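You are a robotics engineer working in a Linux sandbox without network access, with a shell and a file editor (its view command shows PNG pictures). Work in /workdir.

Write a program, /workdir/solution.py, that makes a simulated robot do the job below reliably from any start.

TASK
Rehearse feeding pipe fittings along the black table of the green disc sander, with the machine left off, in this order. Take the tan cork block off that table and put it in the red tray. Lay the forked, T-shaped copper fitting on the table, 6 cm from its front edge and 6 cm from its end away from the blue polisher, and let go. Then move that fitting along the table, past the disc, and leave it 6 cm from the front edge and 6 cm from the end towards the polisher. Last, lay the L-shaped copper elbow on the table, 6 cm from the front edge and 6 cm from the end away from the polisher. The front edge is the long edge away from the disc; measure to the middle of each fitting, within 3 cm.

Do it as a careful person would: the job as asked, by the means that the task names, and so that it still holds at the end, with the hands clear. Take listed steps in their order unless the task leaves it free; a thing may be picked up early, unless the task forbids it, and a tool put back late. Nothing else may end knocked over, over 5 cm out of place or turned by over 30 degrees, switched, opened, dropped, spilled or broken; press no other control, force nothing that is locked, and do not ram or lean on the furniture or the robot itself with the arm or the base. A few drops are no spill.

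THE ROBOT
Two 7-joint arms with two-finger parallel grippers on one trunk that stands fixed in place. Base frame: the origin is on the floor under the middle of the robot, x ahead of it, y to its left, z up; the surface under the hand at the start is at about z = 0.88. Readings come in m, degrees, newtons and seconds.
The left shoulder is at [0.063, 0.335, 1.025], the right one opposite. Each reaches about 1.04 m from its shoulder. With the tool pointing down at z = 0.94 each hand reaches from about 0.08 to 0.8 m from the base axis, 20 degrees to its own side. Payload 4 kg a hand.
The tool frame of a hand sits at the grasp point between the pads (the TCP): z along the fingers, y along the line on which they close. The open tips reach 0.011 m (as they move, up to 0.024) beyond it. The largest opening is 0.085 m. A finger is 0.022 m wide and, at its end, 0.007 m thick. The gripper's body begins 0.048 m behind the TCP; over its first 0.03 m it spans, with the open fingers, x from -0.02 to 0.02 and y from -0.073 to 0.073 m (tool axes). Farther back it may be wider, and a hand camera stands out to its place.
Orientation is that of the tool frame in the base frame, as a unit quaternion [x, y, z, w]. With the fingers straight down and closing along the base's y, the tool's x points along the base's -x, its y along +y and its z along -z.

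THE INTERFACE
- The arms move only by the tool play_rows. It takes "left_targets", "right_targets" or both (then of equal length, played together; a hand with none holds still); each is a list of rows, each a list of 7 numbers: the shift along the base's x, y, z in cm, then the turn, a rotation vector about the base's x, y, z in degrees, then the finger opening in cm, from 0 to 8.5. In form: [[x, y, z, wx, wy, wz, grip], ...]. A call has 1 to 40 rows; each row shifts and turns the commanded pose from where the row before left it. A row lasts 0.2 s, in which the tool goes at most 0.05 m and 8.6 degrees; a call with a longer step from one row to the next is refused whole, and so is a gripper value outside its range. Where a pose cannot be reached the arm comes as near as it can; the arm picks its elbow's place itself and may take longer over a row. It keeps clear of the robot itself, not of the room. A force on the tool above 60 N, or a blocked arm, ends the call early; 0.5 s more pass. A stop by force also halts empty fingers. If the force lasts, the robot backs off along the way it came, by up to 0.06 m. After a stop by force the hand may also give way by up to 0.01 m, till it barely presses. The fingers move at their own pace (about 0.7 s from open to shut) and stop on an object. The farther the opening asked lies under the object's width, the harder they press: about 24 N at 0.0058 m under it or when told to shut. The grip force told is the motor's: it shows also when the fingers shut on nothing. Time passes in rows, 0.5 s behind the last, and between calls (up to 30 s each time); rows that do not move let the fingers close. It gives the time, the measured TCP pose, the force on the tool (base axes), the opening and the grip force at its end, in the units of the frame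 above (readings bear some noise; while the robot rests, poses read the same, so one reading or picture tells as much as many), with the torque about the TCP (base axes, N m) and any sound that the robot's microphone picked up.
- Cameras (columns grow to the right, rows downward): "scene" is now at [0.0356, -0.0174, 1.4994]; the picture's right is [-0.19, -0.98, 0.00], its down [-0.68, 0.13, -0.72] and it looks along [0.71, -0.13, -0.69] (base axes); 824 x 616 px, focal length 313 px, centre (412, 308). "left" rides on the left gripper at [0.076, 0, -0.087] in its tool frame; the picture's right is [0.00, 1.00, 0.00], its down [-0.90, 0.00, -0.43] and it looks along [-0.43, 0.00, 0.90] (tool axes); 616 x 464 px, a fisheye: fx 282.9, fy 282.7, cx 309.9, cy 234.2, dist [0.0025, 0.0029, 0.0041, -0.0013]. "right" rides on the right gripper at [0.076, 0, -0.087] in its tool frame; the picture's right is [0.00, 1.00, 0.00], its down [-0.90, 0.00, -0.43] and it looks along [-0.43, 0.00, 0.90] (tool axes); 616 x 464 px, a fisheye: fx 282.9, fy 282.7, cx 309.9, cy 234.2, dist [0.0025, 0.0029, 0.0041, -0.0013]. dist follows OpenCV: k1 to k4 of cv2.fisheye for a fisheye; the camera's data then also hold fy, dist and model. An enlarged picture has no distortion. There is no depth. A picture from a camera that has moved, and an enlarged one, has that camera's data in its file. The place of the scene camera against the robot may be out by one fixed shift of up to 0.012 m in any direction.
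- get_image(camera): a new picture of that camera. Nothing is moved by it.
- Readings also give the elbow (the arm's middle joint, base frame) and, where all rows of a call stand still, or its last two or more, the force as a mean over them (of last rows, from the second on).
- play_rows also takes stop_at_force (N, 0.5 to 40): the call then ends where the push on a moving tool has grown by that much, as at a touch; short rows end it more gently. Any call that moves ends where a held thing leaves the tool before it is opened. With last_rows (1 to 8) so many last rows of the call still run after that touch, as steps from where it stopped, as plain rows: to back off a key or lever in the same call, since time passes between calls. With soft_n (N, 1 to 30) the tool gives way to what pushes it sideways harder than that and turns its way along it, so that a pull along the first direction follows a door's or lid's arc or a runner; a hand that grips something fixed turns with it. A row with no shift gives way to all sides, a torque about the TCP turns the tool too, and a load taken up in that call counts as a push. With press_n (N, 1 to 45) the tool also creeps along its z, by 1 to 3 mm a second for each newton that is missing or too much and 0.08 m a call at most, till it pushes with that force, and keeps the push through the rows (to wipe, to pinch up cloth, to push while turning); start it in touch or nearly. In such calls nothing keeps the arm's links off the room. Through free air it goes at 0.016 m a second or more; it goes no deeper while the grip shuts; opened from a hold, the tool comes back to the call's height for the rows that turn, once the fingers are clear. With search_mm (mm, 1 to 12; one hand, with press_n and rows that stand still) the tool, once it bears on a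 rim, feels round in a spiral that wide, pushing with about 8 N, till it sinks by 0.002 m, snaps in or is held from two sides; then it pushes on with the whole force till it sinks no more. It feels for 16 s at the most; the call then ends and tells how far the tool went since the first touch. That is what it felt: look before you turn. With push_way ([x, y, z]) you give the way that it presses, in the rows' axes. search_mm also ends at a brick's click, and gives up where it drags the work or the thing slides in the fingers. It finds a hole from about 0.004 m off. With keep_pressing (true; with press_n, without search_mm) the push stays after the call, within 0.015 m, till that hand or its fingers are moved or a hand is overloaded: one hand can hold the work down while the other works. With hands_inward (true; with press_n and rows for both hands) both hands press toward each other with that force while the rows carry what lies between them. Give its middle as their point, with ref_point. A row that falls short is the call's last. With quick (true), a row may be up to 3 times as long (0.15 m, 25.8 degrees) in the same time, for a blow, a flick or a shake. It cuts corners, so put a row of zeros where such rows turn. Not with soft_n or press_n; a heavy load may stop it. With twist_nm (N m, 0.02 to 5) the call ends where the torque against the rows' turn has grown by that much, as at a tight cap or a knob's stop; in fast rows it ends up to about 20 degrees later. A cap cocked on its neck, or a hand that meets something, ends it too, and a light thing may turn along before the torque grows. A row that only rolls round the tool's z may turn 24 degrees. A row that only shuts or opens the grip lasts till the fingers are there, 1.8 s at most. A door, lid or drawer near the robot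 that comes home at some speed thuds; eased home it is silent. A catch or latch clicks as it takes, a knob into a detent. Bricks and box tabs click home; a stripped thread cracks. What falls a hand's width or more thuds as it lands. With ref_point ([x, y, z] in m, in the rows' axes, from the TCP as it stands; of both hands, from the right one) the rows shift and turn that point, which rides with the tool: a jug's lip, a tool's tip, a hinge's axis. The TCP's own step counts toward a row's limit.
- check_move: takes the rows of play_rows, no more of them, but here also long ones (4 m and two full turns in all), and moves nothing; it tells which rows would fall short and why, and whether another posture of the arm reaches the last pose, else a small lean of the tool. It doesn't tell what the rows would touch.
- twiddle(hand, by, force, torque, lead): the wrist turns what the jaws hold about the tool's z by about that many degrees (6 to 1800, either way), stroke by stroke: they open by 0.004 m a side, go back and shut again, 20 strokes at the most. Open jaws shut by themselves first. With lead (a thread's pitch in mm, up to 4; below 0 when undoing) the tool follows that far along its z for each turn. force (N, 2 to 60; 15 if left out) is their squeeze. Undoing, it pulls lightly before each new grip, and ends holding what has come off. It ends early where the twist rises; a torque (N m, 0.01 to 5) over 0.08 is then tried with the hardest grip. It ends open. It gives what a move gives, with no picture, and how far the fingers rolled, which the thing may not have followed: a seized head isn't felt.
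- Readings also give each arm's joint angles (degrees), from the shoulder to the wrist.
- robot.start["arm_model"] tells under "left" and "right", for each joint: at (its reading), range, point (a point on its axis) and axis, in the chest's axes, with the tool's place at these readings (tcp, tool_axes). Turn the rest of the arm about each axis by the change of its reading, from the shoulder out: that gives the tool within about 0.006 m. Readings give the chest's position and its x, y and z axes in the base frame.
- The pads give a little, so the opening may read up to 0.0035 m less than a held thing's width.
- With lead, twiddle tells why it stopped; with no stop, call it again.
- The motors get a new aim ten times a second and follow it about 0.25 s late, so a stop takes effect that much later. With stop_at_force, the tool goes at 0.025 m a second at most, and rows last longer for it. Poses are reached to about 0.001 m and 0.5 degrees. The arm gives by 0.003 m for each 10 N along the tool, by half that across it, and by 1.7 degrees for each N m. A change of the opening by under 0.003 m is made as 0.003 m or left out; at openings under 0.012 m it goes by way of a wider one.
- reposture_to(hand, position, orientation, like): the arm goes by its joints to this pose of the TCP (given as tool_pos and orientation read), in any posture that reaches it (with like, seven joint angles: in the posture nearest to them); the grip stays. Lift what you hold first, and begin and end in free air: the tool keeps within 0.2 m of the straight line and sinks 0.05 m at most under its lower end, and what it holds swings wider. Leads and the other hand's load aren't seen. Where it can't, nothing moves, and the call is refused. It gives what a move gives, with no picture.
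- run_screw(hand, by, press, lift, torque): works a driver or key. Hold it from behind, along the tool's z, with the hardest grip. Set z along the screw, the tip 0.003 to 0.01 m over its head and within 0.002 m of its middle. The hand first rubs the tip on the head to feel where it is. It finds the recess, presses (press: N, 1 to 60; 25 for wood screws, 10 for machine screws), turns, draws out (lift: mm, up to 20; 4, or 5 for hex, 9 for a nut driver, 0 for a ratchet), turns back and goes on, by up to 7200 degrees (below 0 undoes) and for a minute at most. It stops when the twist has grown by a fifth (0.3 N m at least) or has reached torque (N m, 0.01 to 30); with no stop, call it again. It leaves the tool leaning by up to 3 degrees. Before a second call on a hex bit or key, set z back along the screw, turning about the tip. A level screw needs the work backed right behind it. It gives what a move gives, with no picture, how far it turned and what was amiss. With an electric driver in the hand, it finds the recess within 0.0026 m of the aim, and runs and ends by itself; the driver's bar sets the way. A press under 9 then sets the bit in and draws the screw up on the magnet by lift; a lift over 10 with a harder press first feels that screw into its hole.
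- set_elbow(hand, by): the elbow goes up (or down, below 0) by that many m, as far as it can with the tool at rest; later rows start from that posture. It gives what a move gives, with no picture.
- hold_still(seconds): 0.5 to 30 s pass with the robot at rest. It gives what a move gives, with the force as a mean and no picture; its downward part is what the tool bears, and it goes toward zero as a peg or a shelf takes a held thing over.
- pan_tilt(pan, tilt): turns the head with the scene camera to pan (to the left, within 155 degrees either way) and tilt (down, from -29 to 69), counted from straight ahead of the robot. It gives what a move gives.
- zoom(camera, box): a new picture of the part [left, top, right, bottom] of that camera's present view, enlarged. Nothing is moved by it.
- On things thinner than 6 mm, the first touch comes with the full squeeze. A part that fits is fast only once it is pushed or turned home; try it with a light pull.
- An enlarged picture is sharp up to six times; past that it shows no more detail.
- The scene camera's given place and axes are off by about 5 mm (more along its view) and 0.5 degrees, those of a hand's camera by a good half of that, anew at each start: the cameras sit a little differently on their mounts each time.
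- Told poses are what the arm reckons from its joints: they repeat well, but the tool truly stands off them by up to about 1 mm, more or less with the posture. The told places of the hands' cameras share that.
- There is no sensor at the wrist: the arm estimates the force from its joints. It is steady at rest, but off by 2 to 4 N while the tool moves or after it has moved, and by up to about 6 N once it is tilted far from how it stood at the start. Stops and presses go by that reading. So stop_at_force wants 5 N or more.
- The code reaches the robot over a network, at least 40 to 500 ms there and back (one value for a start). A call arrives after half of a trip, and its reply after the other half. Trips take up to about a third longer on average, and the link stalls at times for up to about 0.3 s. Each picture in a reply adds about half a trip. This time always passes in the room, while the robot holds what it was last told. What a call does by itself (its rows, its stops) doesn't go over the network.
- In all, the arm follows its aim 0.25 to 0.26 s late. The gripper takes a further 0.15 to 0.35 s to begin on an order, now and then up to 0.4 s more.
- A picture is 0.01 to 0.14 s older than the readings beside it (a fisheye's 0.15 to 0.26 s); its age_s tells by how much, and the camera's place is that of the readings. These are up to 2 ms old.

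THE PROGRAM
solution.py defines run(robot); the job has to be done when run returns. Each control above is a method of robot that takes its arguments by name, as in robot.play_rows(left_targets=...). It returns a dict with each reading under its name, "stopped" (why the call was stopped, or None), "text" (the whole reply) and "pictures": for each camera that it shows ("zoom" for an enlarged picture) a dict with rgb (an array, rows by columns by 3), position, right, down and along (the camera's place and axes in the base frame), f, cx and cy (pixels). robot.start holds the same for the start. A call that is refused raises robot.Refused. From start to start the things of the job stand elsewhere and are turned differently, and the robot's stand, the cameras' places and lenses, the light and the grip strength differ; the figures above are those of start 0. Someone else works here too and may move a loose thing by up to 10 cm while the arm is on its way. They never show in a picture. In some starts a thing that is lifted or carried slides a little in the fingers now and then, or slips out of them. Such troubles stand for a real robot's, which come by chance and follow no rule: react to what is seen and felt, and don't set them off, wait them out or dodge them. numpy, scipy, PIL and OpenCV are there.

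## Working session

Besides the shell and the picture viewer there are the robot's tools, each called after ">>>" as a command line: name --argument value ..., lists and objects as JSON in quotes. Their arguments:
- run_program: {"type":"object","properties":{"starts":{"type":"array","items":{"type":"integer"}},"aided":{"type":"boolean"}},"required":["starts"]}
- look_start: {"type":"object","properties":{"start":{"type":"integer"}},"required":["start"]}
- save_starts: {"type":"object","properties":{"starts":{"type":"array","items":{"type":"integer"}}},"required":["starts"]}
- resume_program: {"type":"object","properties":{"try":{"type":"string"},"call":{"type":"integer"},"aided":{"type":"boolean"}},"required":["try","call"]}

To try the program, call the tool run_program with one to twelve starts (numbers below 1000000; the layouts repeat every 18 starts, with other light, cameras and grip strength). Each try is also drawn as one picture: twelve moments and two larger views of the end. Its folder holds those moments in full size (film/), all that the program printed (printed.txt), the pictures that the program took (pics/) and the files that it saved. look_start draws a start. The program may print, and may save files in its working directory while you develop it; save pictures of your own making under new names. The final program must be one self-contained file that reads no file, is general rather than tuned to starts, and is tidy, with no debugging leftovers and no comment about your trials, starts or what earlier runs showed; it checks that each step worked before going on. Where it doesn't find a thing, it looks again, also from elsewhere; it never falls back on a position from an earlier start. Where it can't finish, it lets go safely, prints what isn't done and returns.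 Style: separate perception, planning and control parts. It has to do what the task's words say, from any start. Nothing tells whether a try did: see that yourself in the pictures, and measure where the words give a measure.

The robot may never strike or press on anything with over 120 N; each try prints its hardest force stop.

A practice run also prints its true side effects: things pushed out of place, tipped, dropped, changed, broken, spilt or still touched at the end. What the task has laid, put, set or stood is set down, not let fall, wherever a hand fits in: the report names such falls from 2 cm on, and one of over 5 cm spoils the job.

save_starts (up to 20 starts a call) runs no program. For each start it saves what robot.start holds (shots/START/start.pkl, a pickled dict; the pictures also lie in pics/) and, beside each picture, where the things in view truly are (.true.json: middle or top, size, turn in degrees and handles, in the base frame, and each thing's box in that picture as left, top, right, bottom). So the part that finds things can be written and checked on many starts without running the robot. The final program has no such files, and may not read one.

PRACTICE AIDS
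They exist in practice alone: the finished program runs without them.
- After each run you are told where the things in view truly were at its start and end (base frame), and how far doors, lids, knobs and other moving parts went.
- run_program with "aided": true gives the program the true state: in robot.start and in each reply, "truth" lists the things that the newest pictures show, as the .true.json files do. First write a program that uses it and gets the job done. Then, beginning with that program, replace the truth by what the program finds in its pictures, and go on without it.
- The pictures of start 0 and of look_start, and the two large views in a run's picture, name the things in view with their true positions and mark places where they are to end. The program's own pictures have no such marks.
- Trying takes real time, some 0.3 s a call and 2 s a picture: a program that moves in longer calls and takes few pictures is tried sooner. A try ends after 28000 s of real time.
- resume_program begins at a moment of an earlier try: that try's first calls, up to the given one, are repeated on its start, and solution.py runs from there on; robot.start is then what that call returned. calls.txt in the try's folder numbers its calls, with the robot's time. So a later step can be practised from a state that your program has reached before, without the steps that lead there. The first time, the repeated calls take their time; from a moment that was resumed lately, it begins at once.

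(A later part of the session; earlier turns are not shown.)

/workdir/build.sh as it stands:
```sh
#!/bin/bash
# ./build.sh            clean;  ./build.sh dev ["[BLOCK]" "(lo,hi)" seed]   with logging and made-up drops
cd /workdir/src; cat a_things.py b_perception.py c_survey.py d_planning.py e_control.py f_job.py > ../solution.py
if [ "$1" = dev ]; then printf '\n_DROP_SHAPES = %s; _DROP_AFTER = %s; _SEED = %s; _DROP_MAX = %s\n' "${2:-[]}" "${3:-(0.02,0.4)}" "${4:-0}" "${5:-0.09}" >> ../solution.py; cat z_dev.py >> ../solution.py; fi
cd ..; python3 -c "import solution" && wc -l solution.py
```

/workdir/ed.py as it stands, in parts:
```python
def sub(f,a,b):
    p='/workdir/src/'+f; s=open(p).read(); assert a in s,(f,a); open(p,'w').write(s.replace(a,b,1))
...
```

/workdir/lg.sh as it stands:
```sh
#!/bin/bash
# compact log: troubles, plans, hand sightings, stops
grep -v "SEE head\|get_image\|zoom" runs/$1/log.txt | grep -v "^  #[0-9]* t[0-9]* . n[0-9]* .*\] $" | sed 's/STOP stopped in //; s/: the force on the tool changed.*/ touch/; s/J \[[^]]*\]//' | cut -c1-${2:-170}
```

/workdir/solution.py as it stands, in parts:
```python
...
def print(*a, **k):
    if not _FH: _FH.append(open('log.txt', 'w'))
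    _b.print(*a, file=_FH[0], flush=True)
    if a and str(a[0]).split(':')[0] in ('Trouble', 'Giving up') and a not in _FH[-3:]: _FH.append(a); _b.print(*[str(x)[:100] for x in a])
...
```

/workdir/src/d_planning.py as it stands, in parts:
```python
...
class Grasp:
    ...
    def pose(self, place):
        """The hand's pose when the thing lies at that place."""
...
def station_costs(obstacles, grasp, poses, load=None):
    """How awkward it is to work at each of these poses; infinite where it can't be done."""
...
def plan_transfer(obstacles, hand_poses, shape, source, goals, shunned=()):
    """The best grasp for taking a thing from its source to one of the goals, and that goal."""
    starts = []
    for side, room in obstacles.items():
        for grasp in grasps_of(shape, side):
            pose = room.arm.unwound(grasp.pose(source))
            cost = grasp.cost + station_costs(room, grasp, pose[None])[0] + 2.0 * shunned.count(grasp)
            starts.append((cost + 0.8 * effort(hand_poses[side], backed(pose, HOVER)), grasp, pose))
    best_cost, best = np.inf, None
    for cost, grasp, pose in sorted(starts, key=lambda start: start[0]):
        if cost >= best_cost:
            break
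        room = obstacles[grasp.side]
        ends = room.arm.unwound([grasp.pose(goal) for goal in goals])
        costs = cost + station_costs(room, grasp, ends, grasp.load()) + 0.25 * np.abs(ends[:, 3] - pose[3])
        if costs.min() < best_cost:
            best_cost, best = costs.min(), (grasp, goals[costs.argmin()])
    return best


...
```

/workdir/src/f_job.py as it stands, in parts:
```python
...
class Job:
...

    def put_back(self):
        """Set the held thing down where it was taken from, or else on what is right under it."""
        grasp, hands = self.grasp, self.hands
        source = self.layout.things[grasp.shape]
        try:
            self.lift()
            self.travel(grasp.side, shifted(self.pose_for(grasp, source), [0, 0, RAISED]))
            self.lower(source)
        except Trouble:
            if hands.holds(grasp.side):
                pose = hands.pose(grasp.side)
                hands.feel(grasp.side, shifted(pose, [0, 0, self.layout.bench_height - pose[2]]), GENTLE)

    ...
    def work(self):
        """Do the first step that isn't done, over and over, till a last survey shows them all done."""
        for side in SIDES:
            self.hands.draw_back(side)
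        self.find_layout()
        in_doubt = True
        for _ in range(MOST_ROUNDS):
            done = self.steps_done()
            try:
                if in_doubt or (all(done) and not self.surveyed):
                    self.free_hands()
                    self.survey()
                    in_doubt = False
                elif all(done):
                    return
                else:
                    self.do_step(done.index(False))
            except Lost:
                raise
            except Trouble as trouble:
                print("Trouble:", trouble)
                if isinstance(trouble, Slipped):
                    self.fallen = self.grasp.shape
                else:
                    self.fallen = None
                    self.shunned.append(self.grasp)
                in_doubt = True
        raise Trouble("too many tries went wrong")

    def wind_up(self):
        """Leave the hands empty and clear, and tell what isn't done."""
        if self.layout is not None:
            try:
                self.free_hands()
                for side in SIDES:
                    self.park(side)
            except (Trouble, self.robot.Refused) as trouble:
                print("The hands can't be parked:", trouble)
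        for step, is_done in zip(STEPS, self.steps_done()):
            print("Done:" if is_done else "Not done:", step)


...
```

>>> run_program --starts '[140,141,142,143,144,145]' --aided true

```text
start 140: the program ran to its end; ended at 278 s after 153 calls; force stops 0; side effects: none; picture: runs/021_start140/film.png
truly, at the start (base frame, m): cork sanding block middle [0.573, 0.047, 1.094], turned 179.0 degrees; red knob tray middle [0.406, -0.388, 0.897], turned -78.0 degrees; copper tee middle [0.436, -0.021, 0.889], turned 26.0 degrees; sander table top [0.56, 0.05, 1.08], turned -90.0 degrees; copper elbow middle [0.34, 0.244, 0.889], turned 21.0 degrees; sanding disc middle [0.651, 0.05, 1.1], turned to 0.0 degrees (shut 0.0, open 360.0); dull salvaged pull middle [0.359, -0.13, 0.9], turned -92.0 degrees; disc sander start button middle [0.553, 0.132, 0.93], slid to -0.0 (shut 0.0, open 0.003); disc sander stop button middle [0.553, 0.088, 0.93], slid to -0.0 (shut 0.0, open 0.003)
truly, at the end (base frame, m): cork sanding block middle [0.404, -0.385, 0.898], turned 70.0 degrees; red knob tray middle [0.406, -0.388, 0.897], turned -78.0 degrees; copper tee middle [0.555, -0.036, 1.089], turned -15.0 degrees; sander table top [0.56, 0.05, 1.08], turned -90.0 degrees; copper elbow middle [0.554, 0.138, 1.089], turned 34.0 degrees; oak offcut middle [0.378, 0.393, 0.891], turned -89.0 degrees; tan tack cloth middle [0.432, -0.747, 0.883], its own corners [[0.339, -0.836, 0.883], [0.516, -0.841, 0.883], [0.523, -0.664, 0.883], [0.346, -0.659, 0.884]], 100% lying open
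truly, parts that move: sanding disc turns from 0 (shut) to 360 (open) degrees: 0 at the start, 0 to 0 on the way, 0 at the end; disc sander start button slides from 0 (shut) to 3 (open) mm: -0 at the start, -0 to -0 on the way, -0 at the end; disc sander stop button slides from 0 (shut) to 3 (open) mm: -0 at the start, -0 to -0 on the way, -0 at the end; polisher switch turns from -25 (shut) to 25 (open) degrees: -25 at the start, -25 to -25 on the way, -25 at the end; clamps drawer slides from 0 (shut) to 306 (open) mm: 0 at the start, 0 to 0 on the way, 0 at the end; polishing mop turns from 0 (shut) to 360 (open) degrees: 0 at the start, 0 to 0 on the way, 0 at the end; spanners drawer slides from 0 (shut) to 306 (open) mm: 0 at the start, 0 to 0 on the way, 0 at the end
Trouble: (injected drop of cork block at [0.4045, -0.0836, 1.1265])
Trouble: the thing slipped out of the fingers
Trouble: (injected drop of copper tee at [0.4005, 0.0002, 0.998])
Trouble: the thing slipped out of the fingers
Trouble: (injected drop of copper elbow at [0.3579, 0.2241, 0.9613])
Trouble: the thing slipped out of the fingers

start 141: the program ran to its end; ended at 277 s after 156 calls; force stops 0; side effects: elbow7 on the floor; elbow7 was dropped, not set down; tee7 was dropped, not set down; copper elbow was let fall 94 cm into its place; picture: runs/021_start141/film.png
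truly, at the start (base frame, m): cork sanding block middle [0.503, -0.051, 1.094], turned -49.0 degrees; red knob tray middle [0.344, -0.417, 0.897], turned 72.0 degrees; copper tee middle [0.3, -0.029, 0.889], turned 120.0 degrees; sander table top [0.51, 0.05, 1.08], turned -90.0 degrees; copper elbow middle [0.397, 0.225, 0.889], turned 134.0 degrees; sanding disc middle [0.601, 0.05, 1.1], turned to 0.0 degrees (shut 0.0, open 360.0); disc sander start button middle [0.503, 0.132, 0.93], slid to -0.0 (shut 0.0, open 0.003); disc sander stop button middle [0.503, 0.088, 0.93], slid to -0.0 (shut 0.0, open 0.003); dull salvaged pull middle [0.309, -0.174, 0.9], turned -92.0 degrees
truly, at the end (base frame, m): cork sanding block middle [0.344, -0.415, 0.898], turned 88.0 degrees; red knob tray middle [0.344, -0.417, 0.897], turned 72.0 degrees; copper tee middle [0.5, -0.031, 1.089], turned 104.0 degrees; sander table top [0.51, 0.05, 1.08], turned -90.0 degrees; copper elbow middle [0.071, 0.409, 0.011], turned -104.0 degrees; oak offcut middle [0.328, 0.393, 0.891], turned -89.0 degrees; tan tack cloth middle [0.382, -0.747, 0.883], its own corners [[0.289, -0.836, 0.883], [0.466, -0.841, 0.883], [0.473, -0.664, 0.883], [0.296, -0.659, 0.884]], 100% lying open; hinge borer head middle [0.618, 0.62, 1.154], slid to -0.0 (shut 0.0, open 0.06); polisher switch middle [0.505, -0.42, 0.933], turned to -25.0 degrees (shut -25.0, open 25.0); hinge borer cup bit middle [0.58, 0.62, 1.007], turned to 0.0 degrees (shut 0.0, open 360.0); polishing mop middle [0.61, -0.585, 1.07], turned to 0.0 degrees (shut 0.0, open 360.0); hinge borer switch middle [0.535, 0.775, 0.998], turned to -25.0 degrees (shut -25.0, open 25.0)
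truly, parts that move: sanding disc turns from 0 (shut) to 360 (open) degrees: 0 at the start, 0 to 0 on the way, 0 at the end; disc sander start button slides from 0 (shut) to 3 (open) mm: -0 at the start, -0 to -0 on the way, -0 at the end; disc sander stop button slides from 0 (shut) to 3 (open) mm: -0 at the start, -0 to -0 on the way, -0 at the end; hinge borer head slides from 0 (shut) to 60 (open) mm: -0 at the start, -0 to -0 on the way, -0 at the end; hinge borer cup bit turns from 0 (shut) to 360 (open) degrees: 0 at the start, 0 to 0 on the way, 0 at the end; hinge borer switch turns from -25 (shut) to 25 (open) degrees: -25 at the start, -25 to -25 on the way, -25 at the end; polisher switch turns from -25 (shut) to 25 (open) degrees: -25 at the start, -25 to -25 on the way, -25 at the end; polishing mop turns from 0 (shut) to 360 (open) degrees: 0 at the start, 0 to 0 on the way, 0 at the end
Trouble: (injected drop of cork block at [0.3924, -0.2693, 1.0602])
Trouble: the thing slipped out of the fingers
Trouble: (injected drop of copper tee at [0.342, 0.0507, 1.0409])
Trouble: the thing slipped out of the fingers
Trouble: (injected drop of copper elbow at [0.3687, 0.1867, 1.1534])
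Trouble: the thing slipped out of the fingers
Giving up: the copper elbow can't be found

start 142: the program ran to its end; ended at 400 s after 221 calls; force stops 0; side effects: none; picture: runs/021_start142/film.png
truly, at the start (base frame, m): cork sanding block middle [0.56, 0.076, 1.094], turned -171.0 degrees; red knob tray middle [0.417, -0.394, 0.897], turned 34.0 degrees; copper tee middle [0.386, 0.024, 0.889], turned -171.0 degrees; sander table top [0.56, 0.1, 1.08], turned -90.0 degrees; copper elbow middle [0.423, -0.092, 0.889], turned -31.0 degrees; dull salvaged pull middle [0.359, -0.129, 0.9], turned -92.0 degrees; hinge borer head middle [0.668, 0.67, 1.154], slid to -0.0 (shut 0.0, open 0.06); oak offcut middle [0.378, 0.443, 0.891], turned -89.0 degrees; hinge borer cup bit middle [0.63, 0.67, 1.007], turned to 0.0 degrees (shut 0.0, open 360.0); sanding disc middle [0.651, 0.1, 1.1], turned to 0.0 degrees (shut 0.0, open 360.0)
truly, at the end (base frame, m): cork sanding block middle [0.415, -0.397, 0.898], turned -101.0 degrees; red knob tray middle [0.417, -0.394, 0.897], turned 34.0 degrees; copper tee middle [0.555, 0.01, 1.089], turned -151.0 degrees; sander table top [0.56, 0.1, 1.08], turned -90.0 degrees; copper elbow middle [0.557, 0.187, 1.089], turned 116.0 degrees; oak offcut middle [0.378, 0.443, 0.891], turned -89.0 degrees; tan tack cloth middle [0.432, -0.697, 0.883], its own corners [[0.339, -0.786, 0.883], [0.516, -0.791, 0.883], [0.523, -0.614, 0.883], [0.346, -0.609, 0.884]], 100% lying open
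truly, parts that move: hinge borer head slides from 0 (shut) to 60 (open) mm: -0 at the start, -0 to -0 on the way, -0 at the end; hinge borer cup bit turns from 0 (shut) to 360 (open) degrees: 0 at the start, 0 to 0 on the way, 0 at the end; sanding disc turns from 0 (shut) to 360 (open) degrees: 0 at the start, 0 to 0 on the way, 0 at the end; disc sander stop button slides from 0 (shut) to 3 (open) mm: -0 at the start, -0 to -0 on the way, -0 at the end; disc sander start button slides from 0 (shut) to 3 (open) mm: -0 at the start, -0 to -0 on the way, -0 at the end; polisher switch turns from -25 (shut) to 25 (open) degrees: -25 at the start, -25 to -25 on the way, -25 at the end; polishing mop turns from 0 (shut) to 360 (open) degrees: 0 at the start, 0 to 0 on the way, 0 at the end; clamps drawer slides from 0 (shut) to 306 (open) mm: 0 at the start, 0 to 0 on the way, 0 at the end
Trouble: (injected drop of cork block at [0.5434, 0.0505, 1.1695])
Trouble: the thing slipped out of the fingers
Trouble: (injected drop of copper tee at [0.5472, 0.1712, 1.1723])
Trouble: the thing slipped out of the fingers
Trouble: (injected drop of copper elbow at [0.4368, -0.086, 1.0614])
Trouble: the thing slipped out of the fingers
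Trouble: there is no clear route for the left hand
Trouble: there is no clear route for the left hand
Trouble: there is no clear route for the left hand

start 143: the program ran to its end; ended at 114 s after 59 calls; force stops 0; side effects: none; picture: runs/021_start143/film.png
truly, at the start (base frame, m): cork sanding block middle [0.532, 0.167, 1.094], turned -7.0 degrees; red knob tray middle [0.456, -0.225, 0.897], turned 2.0 degrees; copper tee middle [0.449, 0.143, 0.889], turned -170.0 degrees; sander table top [0.56, 0.05, 1.08], turned -90.0 degrees; copper elbow middle [0.438, 0.259, 0.889], turned 143.0 degrees; sanding disc middle [0.651, 0.05, 1.1], turned to 0.0 degrees (shut 0.0, open 360.0); dull salvaged pull middle [0.359, 0.047, 0.9], turned -92.0 degrees; disc sander start button middle [0.553, 0.132, 0.93], slid to -0.0 (shut 0.0, open 0.003); disc sander stop button middle [0.553, 0.088, 0.93], slid to -0.0 (shut 0.0, open 0.003); oak offcut middle [0.378, 0.393, 0.891], turned -89.0 degrees
truly, at the end (base frame, m): cork sanding block middle [0.368, 0.255, 0.909], turned -138.0 degrees; red knob tray middle [0.456, -0.225, 0.897], turned 2.0 degrees; copper tee middle [0.449, 0.142, 0.889], turned -170.0 degrees; sander table top [0.56, 0.05, 1.08], turned -90.0 degrees; copper elbow middle [0.438, 0.259, 0.889], turned 144.0 degrees; oak offcut middle [0.378, 0.393, 0.891], turned -89.0 degrees; tan tack cloth middle [0.432, -0.747, 0.883], its own corners [[0.339, -0.836, 0.883], [0.516, -0.841, 0.883], [0.523, -0.664, 0.883], [0.346, -0.659, 0.884]], 100% lying open
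truly, parts that move: sanding disc turns from 0 (shut) to 360 (open) degrees: 0 at the start, 0 to 0 on the way, 0 at the end; disc sander start button slides from 0 (shut) to 3 (open) mm: -0 at the start, -0 to -0 on the way, -0 at the end; disc sander stop button slides from 0 (shut) to 3 (open) mm: -0 at the start, -0 to -0 on the way, -0 at the end; polisher switch turns from -25 (shut) to 25 (open) degrees: -25 at the start, -25 to -25 on the way, -25 at the end; spanners drawer slides from 0 (shut) to 306 (open) mm: 0 at the start, 0 to 0 on the way, 0 at the end; hinge borer cup bit turns from 0 (shut) to 360 (open) degrees: 0 at the start, 0 to 0 on the way, 0 at the end; hinge borer head slides from 0 (shut) to 60 (open) mm: -0 at the start, -0 to -0 on the way, -0 at the end; clamps drawer slides from 0 (shut) to 306 (open) mm: 0 at the start, 0 to 0 on the way, 0 at the end
Trouble: (injected drop of cork block at [0.4886, 0.0891, 1.1646])
Trouble: the thing slipped out of the fingers
Giving up: the cork block can't be found

start 144: the program ran to its end; ended at 475 s after 266 calls; force stops 0; side effects: elbow7 was dropped, not set down; sanding cork was dropped, not set down; copper elbow was let fall 21 cm into its place; picture: runs/021_start144/film.png
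truly, at the start (base frame, m): cork sanding block middle [0.611, 0.119, 1.094], turned 132.0 degrees; red knob tray middle [0.497, -0.351, 0.897], turned -109.0 degrees; copper tee middle [0.388, 0.061, 0.889], turned -34.0 degrees; sander table top [0.61, 0.15, 1.08], turned -90.0 degrees; copper elbow middle [0.399, 0.161, 0.889], turned -157.0 degrees; dull salvaged pull middle [0.409, -0.056, 0.9], turned -92.0 degrees; sanding disc middle [0.701, 0.15, 1.1], turned to 0.0 degrees (shut 0.0, open 360.0); disc sander stop button middle [0.603, 0.188, 0.93], slid to -0.0 (shut 0.0, open 0.003); disc sander start button middle [0.603, 0.232, 0.93], slid to -0.0 (shut 0.0, open 0.003)
truly, at the end (base frame, m): cork sanding block middle [0.501, -0.348, 0.898], turned 41.0 degrees; red knob tray middle [0.497, -0.351, 0.897], turned -109.0 degrees; copper tee middle [0.603, 0.065, 1.089], turned -59.0 degrees; sander table top [0.61, 0.15, 1.08], turned -90.0 degrees; copper elbow middle [0.454, 0.406, 0.889], turned -113.0 degrees; oak offcut middle [0.428, 0.493, 0.891], turned -89.0 degrees; tan tack cloth middle [0.482, -0.647, 0.883], its own corners [[0.389, -0.736, 0.883], [0.566, -0.741, 0.883], [0.573, -0.564, 0.883], [0.396, -0.559, 0.884]], 100% lying open
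truly, parts that move: sanding disc turns from 0 (shut) to 360 (open) degrees: 0 at the start, 0 to 0 on the way, 0 at the end; disc sander stop button slides from 0 (shut) to 3 (open) mm: -0 at the start, -0 to -0 on the way, -0 at the end; disc sander start button slides from 0 (shut) to 3 (open) mm: -0 at the start, -0 to -0 on the way, -0 at the end; polisher switch turns from -25 (shut) to 25 (open) degrees: -25 at the start, -25 to -25 on the way, -25 at the end; clamps drawer slides from 0 (shut) to 306 (open) mm: 0 at the start, 0 to 0 on the way, 0 at the end; polishing mop turns from 0 (shut) to 360 (open) degrees: 0 at the start, 0 to 0 on the way, 0 at the end; spanners drawer slides from 0 (shut) to 306 (open) mm: 0 at the start, 0 to 0 on the way, 0 at the end; hinge borer cup bit turns from 0 (shut) to 360 (open) degrees: 0 at the start, 0 to 0 on the way, 0 at the end
Trouble: (injected drop of cork block at [0.5245, -0.0418, 1.1324])
Trouble: the thing slipped out of the fingers
Trouble: (injected drop of copper tee at [0.4066, 0.0953, 0.9734])
Trouble: the thing slipped out of the fingers
Trouble: (injected drop of copper elbow at [0.4845, 0.2438, 1.1517])
Trouble: the thing slipped out of the fingers
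Trouble: the fingers met something on their way to the copper elbow
Trouble: the fingers met something on their way to the copper elbow
Trouble: the fingers met something on their way to the copper elbow
Trouble: the fingers met something on their way to the copper elbow
Trouble: the fingers met something on their way to the copper elbow
Trouble: the fingers met something on their way to the copper elbow
Trouble: the fingers met something on their way to the copper elbow
Trouble: the fingers met something on their way to the copper elbow
Trouble: the fingers met something on their way to the copper elbow
Trouble: the fingers met something on their way to the copper elbow
Trouble: the fingers met something on their way to the copper elbow
Giving up: too many tries went wrong

start 145: the program ran to its end; ended at 283 s after 146 calls; force stops 0; side effects: elbow7 on the floor; elbow7 was dropped, not set down; picture: runs/021_start145/film.png
truly, at the start (base frame, m): cork sanding block middle [0.625, 0.15, 1.094], turned 114.0 degrees; red knob tray middle [0.494, -0.308, 0.897], turned 117.0 degrees; copper tee middle [0.441, 0.154, 0.889], turned 51.0 degrees; sander table top [0.61, 0.1, 1.08], turned -90.0 degrees; copper elbow middle [0.42, 0.24, 0.889], turned 168.0 degrees; dull salvaged pull middle [0.409, 0.024, 0.9], turned -92.0 degrees; sanding disc middle [0.701, 0.1, 1.1], turned to 0.0 degrees (shut 0.0, open 360.0); disc sander start button middle [0.603, 0.182, 0.93], slid to -0.0 (shut 0.0, open 0.003); disc sander stop button middle [0.603, 0.138, 0.93], slid to -0.0 (shut 0.0, open 0.003)
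truly, at the end (base frame, m): cork sanding block middle [0.493, -0.317, 0.898], turned 103.0 degrees; red knob tray middle [0.494, -0.308, 0.897], turned 117.0 degrees; copper tee middle [0.604, 0.019, 1.089], turned 47.0 degrees; sander table top [0.61, 0.1, 1.08], turned -90.0 degrees; oak offcut middle [0.428, 0.443, 0.891], turned -89.0 degrees; tan tack cloth middle [0.482, -0.697, 0.883], its own corners [[0.389, -0.786, 0.883], [0.566, -0.791, 0.883], [0.573, -0.614, 0.883], [0.396, -0.609, 0.884]], 100% lying open
truly, parts that move: sanding disc turns from 0 (shut) to 360 (open) degrees: 0 at the start, 0 to 0 on the way, 0 at the end; disc sander start button slides from 0 (shut) to 3 (open) mm: -0 at the start, -0 to -0 on the way, -0 at the end; disc sander stop button slides from 0 (shut) to 3 (open) mm: -0 at the start, -0 to -0 on the way, -0 at the end; spanners drawer slides from 0 (shut) to 306 (open) mm: 0 at the start, 0 to 0 on the way, 0 at the end; polisher switch turns from -25 (shut) to 25 (open) degrees: -25 at the start, -25 to -25 on the way, -25 at the end; polishing mop turns from 0 (shut) to 360 (open) degrees: 0 at the start, 0 to 0 on the way, 0 at the end; clamps drawer slides from 0 (shut) to 306 (open) mm: 0 at the start, 0 to 0 on the way, 0 at the end; hinge borer cup bit turns from 0 (shut) to 360 (open) degrees: 0 at the start, 0 to 0 on the way, 0 at the end
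Trouble: (injected drop of cork block at [0.5366, 0.1795, 1.1541])
Trouble: the thing slipped out of the fingers
Trouble: there is no clear route for the left hand
Trouble: there is no clear route for the left hand
Trouble: there is no clear route for the left hand
Trouble: there is no clear route for the left hand
Trouble: there is no clear route for the left hand
Trouble: there is no clear route for the left hand
Trouble: there is no clear route for the left hand
Trouble: (injected drop of copper elbow at [0.4504, 0.1994, 1.067])
Trouble: the thing slipped out of the fingers
Giving up: the copper elbow can't be found
```

```bash
cd /workdir && ./lg.sh 021_start145 150 | sed -n 8,50p; echo; ./lg.sh 021_start142 150 | grep -B6 -A3 "no clear" | head -40
```

```text
Trouble: (injected drop of cork block at [0.5366, 0.1795, 1.1541])
Trouble: the thing slipped out of the fingers
Now: put the cork block in the red tray
    PLAN left cork block hold 0.030 0.000 w 0.058 pitch -30 goal 0.498 -0.295 103
Trouble: there is no clear route for the left hand
Now: put the cork block in the red tray
    PLAN left cork block hold 0.030 0.000 w 0.058 pitch -30 goal 0.498 -0.295 103
Trouble: there is no clear route for the left hand
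Now: put the cork block in the red tray
    PLAN left cork block hold 0.030 0.000 w 0.058 pitch -30 goal 0.498 -0.295 103
Trouble: there is no clear route for the left hand
Now: put the cork block in the red tray
    PLAN left cork block hold 0.030 0.000 w 0.058 pitch -30 goal 0.498 -0.295 103
Trouble: there is no clear route for the left hand
Now: put the cork block in the red tray
    PLAN left cork block hold 0.030 0.000 w 0.058 pitch -30 goal 0.498 -0.295 103
Trouble: there is no clear route for the left hand
Now: put the cork block in the red tray
    PLAN left cork block hold 0.030 0.000 w 0.058 pitch -30 goal 0.498 -0.295 103
Trouble: there is no clear route for the left hand
Now: put the cork block in the red tray
    PLAN left cork block hold 0.030 0.000 w 0.058 pitch -30 goal 0.498 -0.295 103
Trouble: there is no clear route for the left hand
Now: put the cork block in the red tray
    PLAN left cork block hold -0.030 0.000 w 0.058 pitch -30 goal 0.498 -0.295 283
    SEE hand cork block z0.880 (0.538 0.240 55) score 0.97 err -84 89 yaw -58 (true [0.622, 0.151, 1.116] tilt 0)
    SEE hand cork block z0.880 (0.537 0.239 55) score 0.97 err -85 88 yaw -58 (true [0.622, 0.151, 1.116] tilt 0)
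    SHRINK cork block 0.021 = 1.2 mm lifted 22 tilt 180
    SEE hand red tray z0.880 (0.492 -0.309 -62) score 0.91 err -2 -1 yaw 1 (true [0.494, -0.308, 0.897] tilt 0)
  #65 t150 l n13 {'stop_at_force': 7.0} pos [0.4849, -0.2758, 0.9102] w 0.0579 g26 F [2.3, 1.5, 1.5]  row 10 (left hand) touch
    SEE hand cork block z0.884 (0.490 -0.318 284) score 0.82 err -3 -1 yaw 1 (true [0.493, -0.317, 0.898] tilt 180)
Now: lay the tee on the table at the end away from the polisher
    PLAN left copper tee hold 0.000 0.000 w 0.039 pitch 20 goal 0.604 0.188 45
    SEE hand copper tee z0.880 (0.435 0.154 49) score 0.96 err -2 2 yaw -1 (true [0.437, 0.152, 0.889] tilt 0)
    SEE hand copper tee z0.880 (0.435 0.155 49) score 0.97 err -2 3 yaw -1 (true [0.437, 0.152, 0.889] tilt 0)
  #84 t180 l n13 {'stop_at_force': 7.0} pos [0.6, 0.1851, 1.108] w 0.0387 g26 F [1.8, 0.6, 1.1]  row 9 (left hand) touch
    SEE hand copper tee z1.080 (0.600 0.191 47) score 0.92 err -2 3 yaw 1 (true [0.602, 0.188, 1.089] tilt 0)
Now: move the tee along the table to the end towards the polisher
    PLAN left copper tee hold 0.000 -0.009 w 0.056 pitch 20 goal 0.604 0.018 47
    SEE hand copper tee z1.080 (0.604 0.188 47) score 0.90 err 2 -0 yaw 1 (true [0.602, 0.188, 1.089] tilt 0)
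    SEE hand copper tee z1.080 (0.604 0.188 47) score 0.89 err 2 -0 yaw 1 (true [0.602, 0.188, 1.089] tilt 0)
    SEE hand copper tee z1.080 (0.606 0.020 47) score 0.89 err 2 1 yaw -0 (true [0.604, 0.019, 1.089] tilt 0)
Now: lay the elbow on the table at the end away from the polisher

Trouble: (injected drop of copper elbow at [0.4368, -0.086, 1.0614])
Trouble: the thing slipped out of the fingers
Now: lay the elbow on the table at the end away from the polisher
    PLAN left copper elbow hold -0.013 -0.013 w 0.018 pitch 20 goal 0.557 0.180 120
    SEE hand copper elbow z0.880 (0.668 -0.160 152) score 0.94 err 3 -7 yaw -0 (true [0.665, -0.153, 0.889] tilt 0)
    SEE hand copper elbow z0.880 (0.667 -0.161 154) score 0.91 err 2 -8 yaw 2 (true [0.665, -0.153, 0.889] tilt 0)
Trouble: there is no clear route for the left hand
  #140 t258 l n13 {'stop_at_force': 7.0} pos [0.6807, -0.1521, 0.9089] w 0.0182 g31 F [0.0, 0.4, -0.5]  row 11 (left hand) touch
Now: lay the elbow on the table at the end away from the polisher
    PLAN left copper elbow hold -0.013 -0.013 w 0.018 pitch 20 goal 0.557 0.180 120
    SEE hand copper elbow z0.880 (0.667 -0.161 152) score 0.93 err 4 -6 yaw 1 (true [0.663, -0.155, 0.889] tilt 0)
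    SEE hand copper elbow z0.880 (0.666 -0.162 152) score 0.91 err 3 -7 yaw 1 (true [0.663, -0.155, 0.889] tilt 0)
Trouble: there is no clear route for the left hand
  #162 t297 l n13 {'stop_at_force': 7.0} pos [0.6808, -0.1548, 0.9089] w 0.0182 g30 F [0.1, 1.6, -1.0]  row 11 (left hand) touch
Now: lay the elbow on the table at the end away from the polisher
    PLAN left copper elbow hold -0.013 -0.013 w 0.018 pitch 20 goal 0.557 0.180 120
    SEE hand copper elbow z0.880 (0.666 -0.162 149) score 0.94 err 3 -6 yaw -0 (true [0.663, -0.156, 0.889] tilt 0)
    SEE hand copper elbow z0.880 (0.666 -0.162 150) score 0.94 err 3 -6 yaw 1 (true [0.663, -0.156, 0.889] tilt 0)
Trouble: there is no clear route for the left hand
  #184 t339 l n13 {'stop_at_force': 7.0} pos [0.6808, -0.1549, 0.9102] w 0.0182 g31 F [-0.3, 0.9, 0.5]  row 10 (left hand) touch
Now: lay the elbow on the table at the end away from the polisher
    PLAN left copper elbow hold -0.013 -0.013 w 0.018 pitch 20 goal 0.557 0.180 120
```

```bash
cd /workdir && python3 - <<'EOF'
from ed import *
sub('d_planning.py','''            cost = grasp.cost + station_costs(room, grasp, pose[None])[0] + 2.0 * shunned.count(grasp)
''','''            failures = sum(2.0 * (failed == grasp) + 1.5 * (failed.hold == grasp.hold) for failed in shunned)
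            cost = grasp.cost + failures + station_costs(room, grasp, pose[None])[0]
''')
sub('f_job.py','''            except Trouble as trouble:
                print("Trouble:", trouble)
                if isinstance(trouble, Slipped):
                    self.fallen = self.grasp.shape
                else:
                    self.fallen = None
                    self.shunned.append(self.grasp)
                in_doubt = True
''','''            except (Trouble, self.robot.Refused) as trouble:
                self.note(trouble)
                in_doubt = True
''')
sub('f_job.py','''    def put_back(self):''','''    def note(self, trouble):
        """Remember the thing that has slipped out, or else the grasp that has failed."""
        print("Trouble:", trouble)
        self.fallen = None
        if isinstance(trouble, Slipped):
            self.fallen = self.grasp.shape
        elif self.grasp is not None:
            self.shunned.append(self.grasp)

    def put_back(self):''')
EOF
./build.sh; awk 'length>120{print FILENAME": "FNR": "length}' src/[a-f]*.py; python3 -m pyflakes solution.py 2>&1 | head; sed -n '/^# The job/,$p' solution.py | sed -n 1,260p
```

```text
1298 solution.py
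python3.13: No module named pyflakes
# The job
# ======================================================================================

HEAD_AIMS = ((-3, 50), (15, 45), (-20, 55))      # pan and tilt in degrees
STEPS = ("put the cork block in the red tray",
         "lay the tee on the table at the end away from the polisher",
         "move the tee along the table to the end towards the polisher",
         "lay the elbow on the table at the end away from the polisher")
TOLERANCE = 0.014                                # how far a fitting may be seen off its spot
MOST_SHRINKAGE = 0.05                            # of the block in a hand's picture, as it is lifted
MOST_REGRIPS = 3
MOST_ROUNDS = 32


def turns_of(place):
    return [replace(place, yaw=place.yaw + turn) for turn in np.arange(0, 360, 15) * DEG]


class Job:
    def __init__(self, robot):
        self.robot = robot
        self.hands = Hands(robot)
        self.eyes = Eyes(robot, self.hands)
        self.layout = None
        self.grasp = None          # the one that was last reached for
        self.shunned = []          # grasps that have failed
        self.regrips = 0           # how often the block has been set back for a deeper grip
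        self.tee_fed = False       # it has been moved along the table from one spot to the other
        self.fallen = None         # a thing that has slipped out: wherever it lies, it is set down anew
        self.surveyed = False      # nothing has been touched since the last survey

    # ---- moving about

    def obstacles(self, side, handled=None):
        arms = self.hands.arms
        return Obstacles(self.layout, arms[side], arms[other(side)], handled)

    def pose_for(self, grasp, place):
        return self.hands.arms[grasp.side].unwound(grasp.pose(place))

    def travel(self, side, target):
        """Go to a pose by a clear route."""
        hands = self.hands
        if effort(hands.pose(side), target) < 0.004:
            return
        handled, load, step = (self.grasp.shape, self.grasp.load(), CARRY) if hands.holds(side) else (None, None, FAST)
        for route in plan_routes(self.obstacles(side, handled), self.layout,
                                 hands.pose(side), target, hands.width(side), load):
            if hands.can_follow(side, route):
                return hands.follow(side, route, step)
        raise Trouble(f"there is no clear route for the {side} hand")

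    def park(self, side):
        self.travel(side, self.hands.arms[side].rest_pose())
        if self.hands.is_wound_up(side):
            self.hands.draw_back(side)

    # ---- looking

    def view_from(self, pose):
        """Take the nearer hand to a pose; gives what its camera sees from there."""
        side = min(SIDES, key=lambda s: np.linalg.norm(self.hands.arms[s].shoulder - pose[:3]))
        self.park(other(side))
        self.hands.set_opening(side, WIDE_OPEN)
        self.travel(side, self.hands.arms[side].unwound(pose))
        return self.eyes.hand_view(side)

    def find_layout(self):
        """Find the machines with the head's camera, then measure the table with a hand's."""
        for pan, tilt in HEAD_AIMS:
            self.robot.pan_tilt(pan=pan, tilt=tilt)
            picture = self.eyes.head_picture()
            self.eyes.balance("scene", picture, level_grid(0.45, 0, BENCH_HEIGHT, (0.08, 0.4), 0.01))
            machines = find_machines(self.eyes.head_view(picture))
            if machines:
                break
        else:
            raise Trouble("the sander and the polisher weren't found")
        rough, polisher_y = machines
        bare_bench = rough.to_base(level_grid(-0.17, 0, -TABLE_OVER_BENCH, (0.07, 0.3), 0.01))
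        for camera, first in {**self.robot.start["pictures"], "scene": picture}.items():
            self.eyes.balance(camera, first, bare_bench)
        self.layout = Layout(rough, polisher_y, {}, np.zeros((0, 2)))
        for along in (0.0, 0.06, -0.06):
            table, score = measure_table(self.view_from(table_view_pose(rough, along)), rough)
            if score > TABLE_SURE:
                self.layout.table = table
                self.eyes.head_shift = table.point - rough.point
                return
        raise Trouble("the sander's table wasn't found from near by")

    def survey(self):
        """With both hands at rest, find the loose things with the head's camera."""
        for side in SIDES:
            self.park(side)
        layout = self.layout
        corners = layout.table.to_base(list(product((BENCH_FRONT, 0.1), (-0.65, 0.45), (-TABLE_OVER_BENCH, 0))))
        view = self.eyes.head_close_up(corners)
        layout.things = {}
        for shape in (TRAY, BLOCK, TEE, ELBOW):
            if place := find_anywhere(view, layout, shape):
                layout.things[shape] = place
        layout.clutter = find_clutter(view, layout)
        self.surveyed = True

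    def place_of(self, shape):
        """Where a thing lies; if that isn't known, the hands' cameras search for it."""
        for pose in search_poses(self.layout.table):
            if shape not in self.layout.things and (place := find_anywhere(self.view_from(pose), self.layout, shape)):
                self.layout.things[shape] = place
        if shape not in self.layout.things:
            raise Lost(f"the {shape.name} can't be found")
        return self.layout.things[shape]

    def look_at(self, side, shape):
        """Find a thing near where it is thought to lie, with a hand's camera."""
        old = self.layout.things[shape]
        view = self.eyes.hand_view(side, self.grasp.load() if self.hands.holds(side) else None)
        place, score = find_thing(view, self.layout, TRAY_CORNER if shape is TRAY else shape, old, (0.13, 0.13))
        if score < SURE:
            raise Trouble(f"the {shape.name} isn't seen where it was")
        self.layout.things[shape] = replace(place, yaw=old.yaw + wrap(place.yaw - old.yaw, shape.period))
        return self.layout.things[shape]

    # ---- handling

    def reach_for(self, shape, goals_for):
        """Bring an open hand close over a thing, following it if it is moved; gives the goal that suits the grasp."""
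        hands = self.hands
        for _ in range(5):
            place = self.place_of(shape)
            plan = plan_transfer({side: self.obstacles(side, shape) for side in SIDES},
                                 {side: hands.pose(side) for side in SIDES},
                                 shape, place, goals_for(place), self.shunned)
            if plan is None:
                raise Trouble(f"no grasp suits the {shape.name}")
            grasp, goal = plan
            self.grasp, side = grasp, grasp.side
            self.park(other(side))
            hands.set_opening(side, grasp.opening)
            self.travel(side, backed(self.pose_for(grasp, place), HOVER))
            seen = self.look_at(side, shape)
            if seen.distance(place) > 0.015 or abs(seen.yaw - place.yaw) > 10 * DEG:
                continue
            hands.move(side, backed(self.pose_for(grasp, seen), NEAR), SLOW)
            again = self.look_at(side, shape)
            if again.distance(seen) < 0.008 and abs(again.yaw - seen.yaw) < 10 * DEG:
                return goal
            hands.move(side, backed(hands.pose(side), HOVER - NEAR), SLOW)
        raise Trouble(f"the {shape.name} doesn't stay in its place")

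    def take_hold(self):
        """From close over the thing, go down round it and pinch it."""
        grasp, hands = self.grasp, self.hands
        side, pose = grasp.side, self.pose_for(grasp, self.layout.things[grasp.shape])
        self.surveyed = False
        hands.move(side, backed(pose, NEAR - 0.005), SLOW)
        if hands.feel(side, pose, GENTLE):
            if hands.pose(side)[2] > pose[2] + 0.006:
                raise Trouble(f"the fingers met something on their way to the {grasp.shape.name}")
            hands.move(side, shifted(hands.pose(side), [0, 0, 0.004]), CREEP)
        if not hands.pinch(side, grasp.hold.width):
            raise Trouble(f"the fingers didn't get the {grasp.shape.name}")

    def lift(self):
        """Raise the held thing; on the table it also draws away from the disc."""
        side, table = self.grasp.side, self.layout.table
        pose = self.hands.pose(side)
        away = -0.006 if pose[2] > table.z else 0.0
        self.hands.move(side, shifted(pose, turned([away, 0, RAISED], table.yaw)), SLOW)

    def lift_block(self):
        """Lift the block, but set it back if it is seen to slide down in the fingers; tells whether it is held."""
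        side, source = self.grasp.side, self.layout.things[BLOCK]
        before = self.eyes.hand_view(side)
        self.lift()
        if shrinkage(before, self.eyes.hand_view(side), BLOCK, source) > MOST_SHRINKAGE and self.regrips < MOST_REGRIPS:
            print("The block has slid in the fingers and is set back.")
            self.regrips += 1
            self.lower(source)
            self.let_go(source)
        return self.hands.holds(side)

    def lower(self, goal):
        """From over the goal, lower the held thing till it is borne; tells how far over the goal that is."""
        side, pose = self.grasp.side, self.pose_for(self.grasp, goal)
        if not (self.hands.feel(side, shifted(pose, [0, 0, 0.01]), GENTLE)
                or self.hands.feel(side, shifted(pose, [0, 0, -0.015]), CREEP)):
            raise Trouble(f"nothing bears the {self.grasp.shape.name} where it is to lie")
        return self.hands.pose(side)[2] - pose[2]

    def let_go(self, place):
        """Open the fingers, draw the hand back and see where the thing has come to lie."""
        grasp, hands = self.grasp, self.hands
        hands.set_opening(grasp.side, grasp.opening)
        self.layout.things[grasp.shape], self.fallen = place, None
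        hands.move(grasp.side, backed(hands.pose(grasp.side), HOVER), SLOW)
        self.look_at(grasp.side, grasp.shape)

    def stow_block(self):
        """Put the block in the middle of the tray, unless a look finds it in there already."""
        def middle_of(tray, yaw):
            return Place(tray.x, tray.y, self.layout.bench_height + TRAY_FLOOR, yaw)

        tray = self.place_of(TRAY)
        self.place_of(BLOCK)
        if self.block_is_stowed():
            return
        goal = self.reach_for(BLOCK, lambda place: turns_of(middle_of(tray, tray.yaw)))
        self.take_hold()
        if not self.lift_block():
            return
        side = self.grasp.side
        for _ in range(4):
            self.travel(side, shifted(self.pose_for(self.grasp, goal), [0, 0, OVER_RIM]))
            aimed, goal = goal, middle_of(self.look_at(side, TRAY), goal.yaw)
            if goal.distance(aimed) > 0.02:
                continue
            self.hands.move(side, shifted(self.pose_for(self.grasp, goal), [0, 0, OVER_RIM - 0.01]), SLOW)
            if self.lower(goal) < TRAY.size[2] - 0.012:
                return self.let_go(goal)
            self.lift()
        raise Trouble("the block doesn't go into the tray")

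    def lay(self, shape, spot):
        """Lay a fitting on a spot of the table, unless a close look finds it there already."""
        goal = self.reach_for(shape, lambda place: turns_of(spot))
        if self.lies_at(shape, spot):
            return
        self.take_hold()
        self.lift()
        self.travel(self.grasp.side, shifted(self.pose_for(self.grasp, goal), [0, 0, RAISED]))
        self.lower(goal)
        self.let_go(goal)

    def feed_tee(self, infeed, outfeed):
        """Pinch the tee and slide it from one spot to the other, bearing lightly on the table."""
        self.reach_for(TEE, lambda place: [replace(outfeed, yaw=place.yaw)])
        if not self.lies_at(TEE, infeed):
            return
        hands, side, place = self.hands, self.grasp.side, self.layout.things[TEE]
        self.take_hold()
        hands.move(side, shifted(hands.pose(side), [0, 0, -0.0015]), CREEP)
        if hands.feel(side, shifted(hands.pose(side), outfeed.point - place.point), GENTLE, SNAG):
            raise Trouble("the tee met something on its way along the table")
        self.tee_fed = True
        self.let_go(replace(outfeed, yaw=place.yaw))

    # ---- getting out of trouble

    def note(self, trouble):
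        """Remember the thing that has slipped out, or else the grasp that has failed."""
        print("Trouble:", trouble)
        self.fallen = None
        if isinstance(trouble, Slipped):
            self.fallen = self.grasp.shape
        elif self.grasp is not None:
            self.shunned.append(self.grasp)

    def put_back(self):
```

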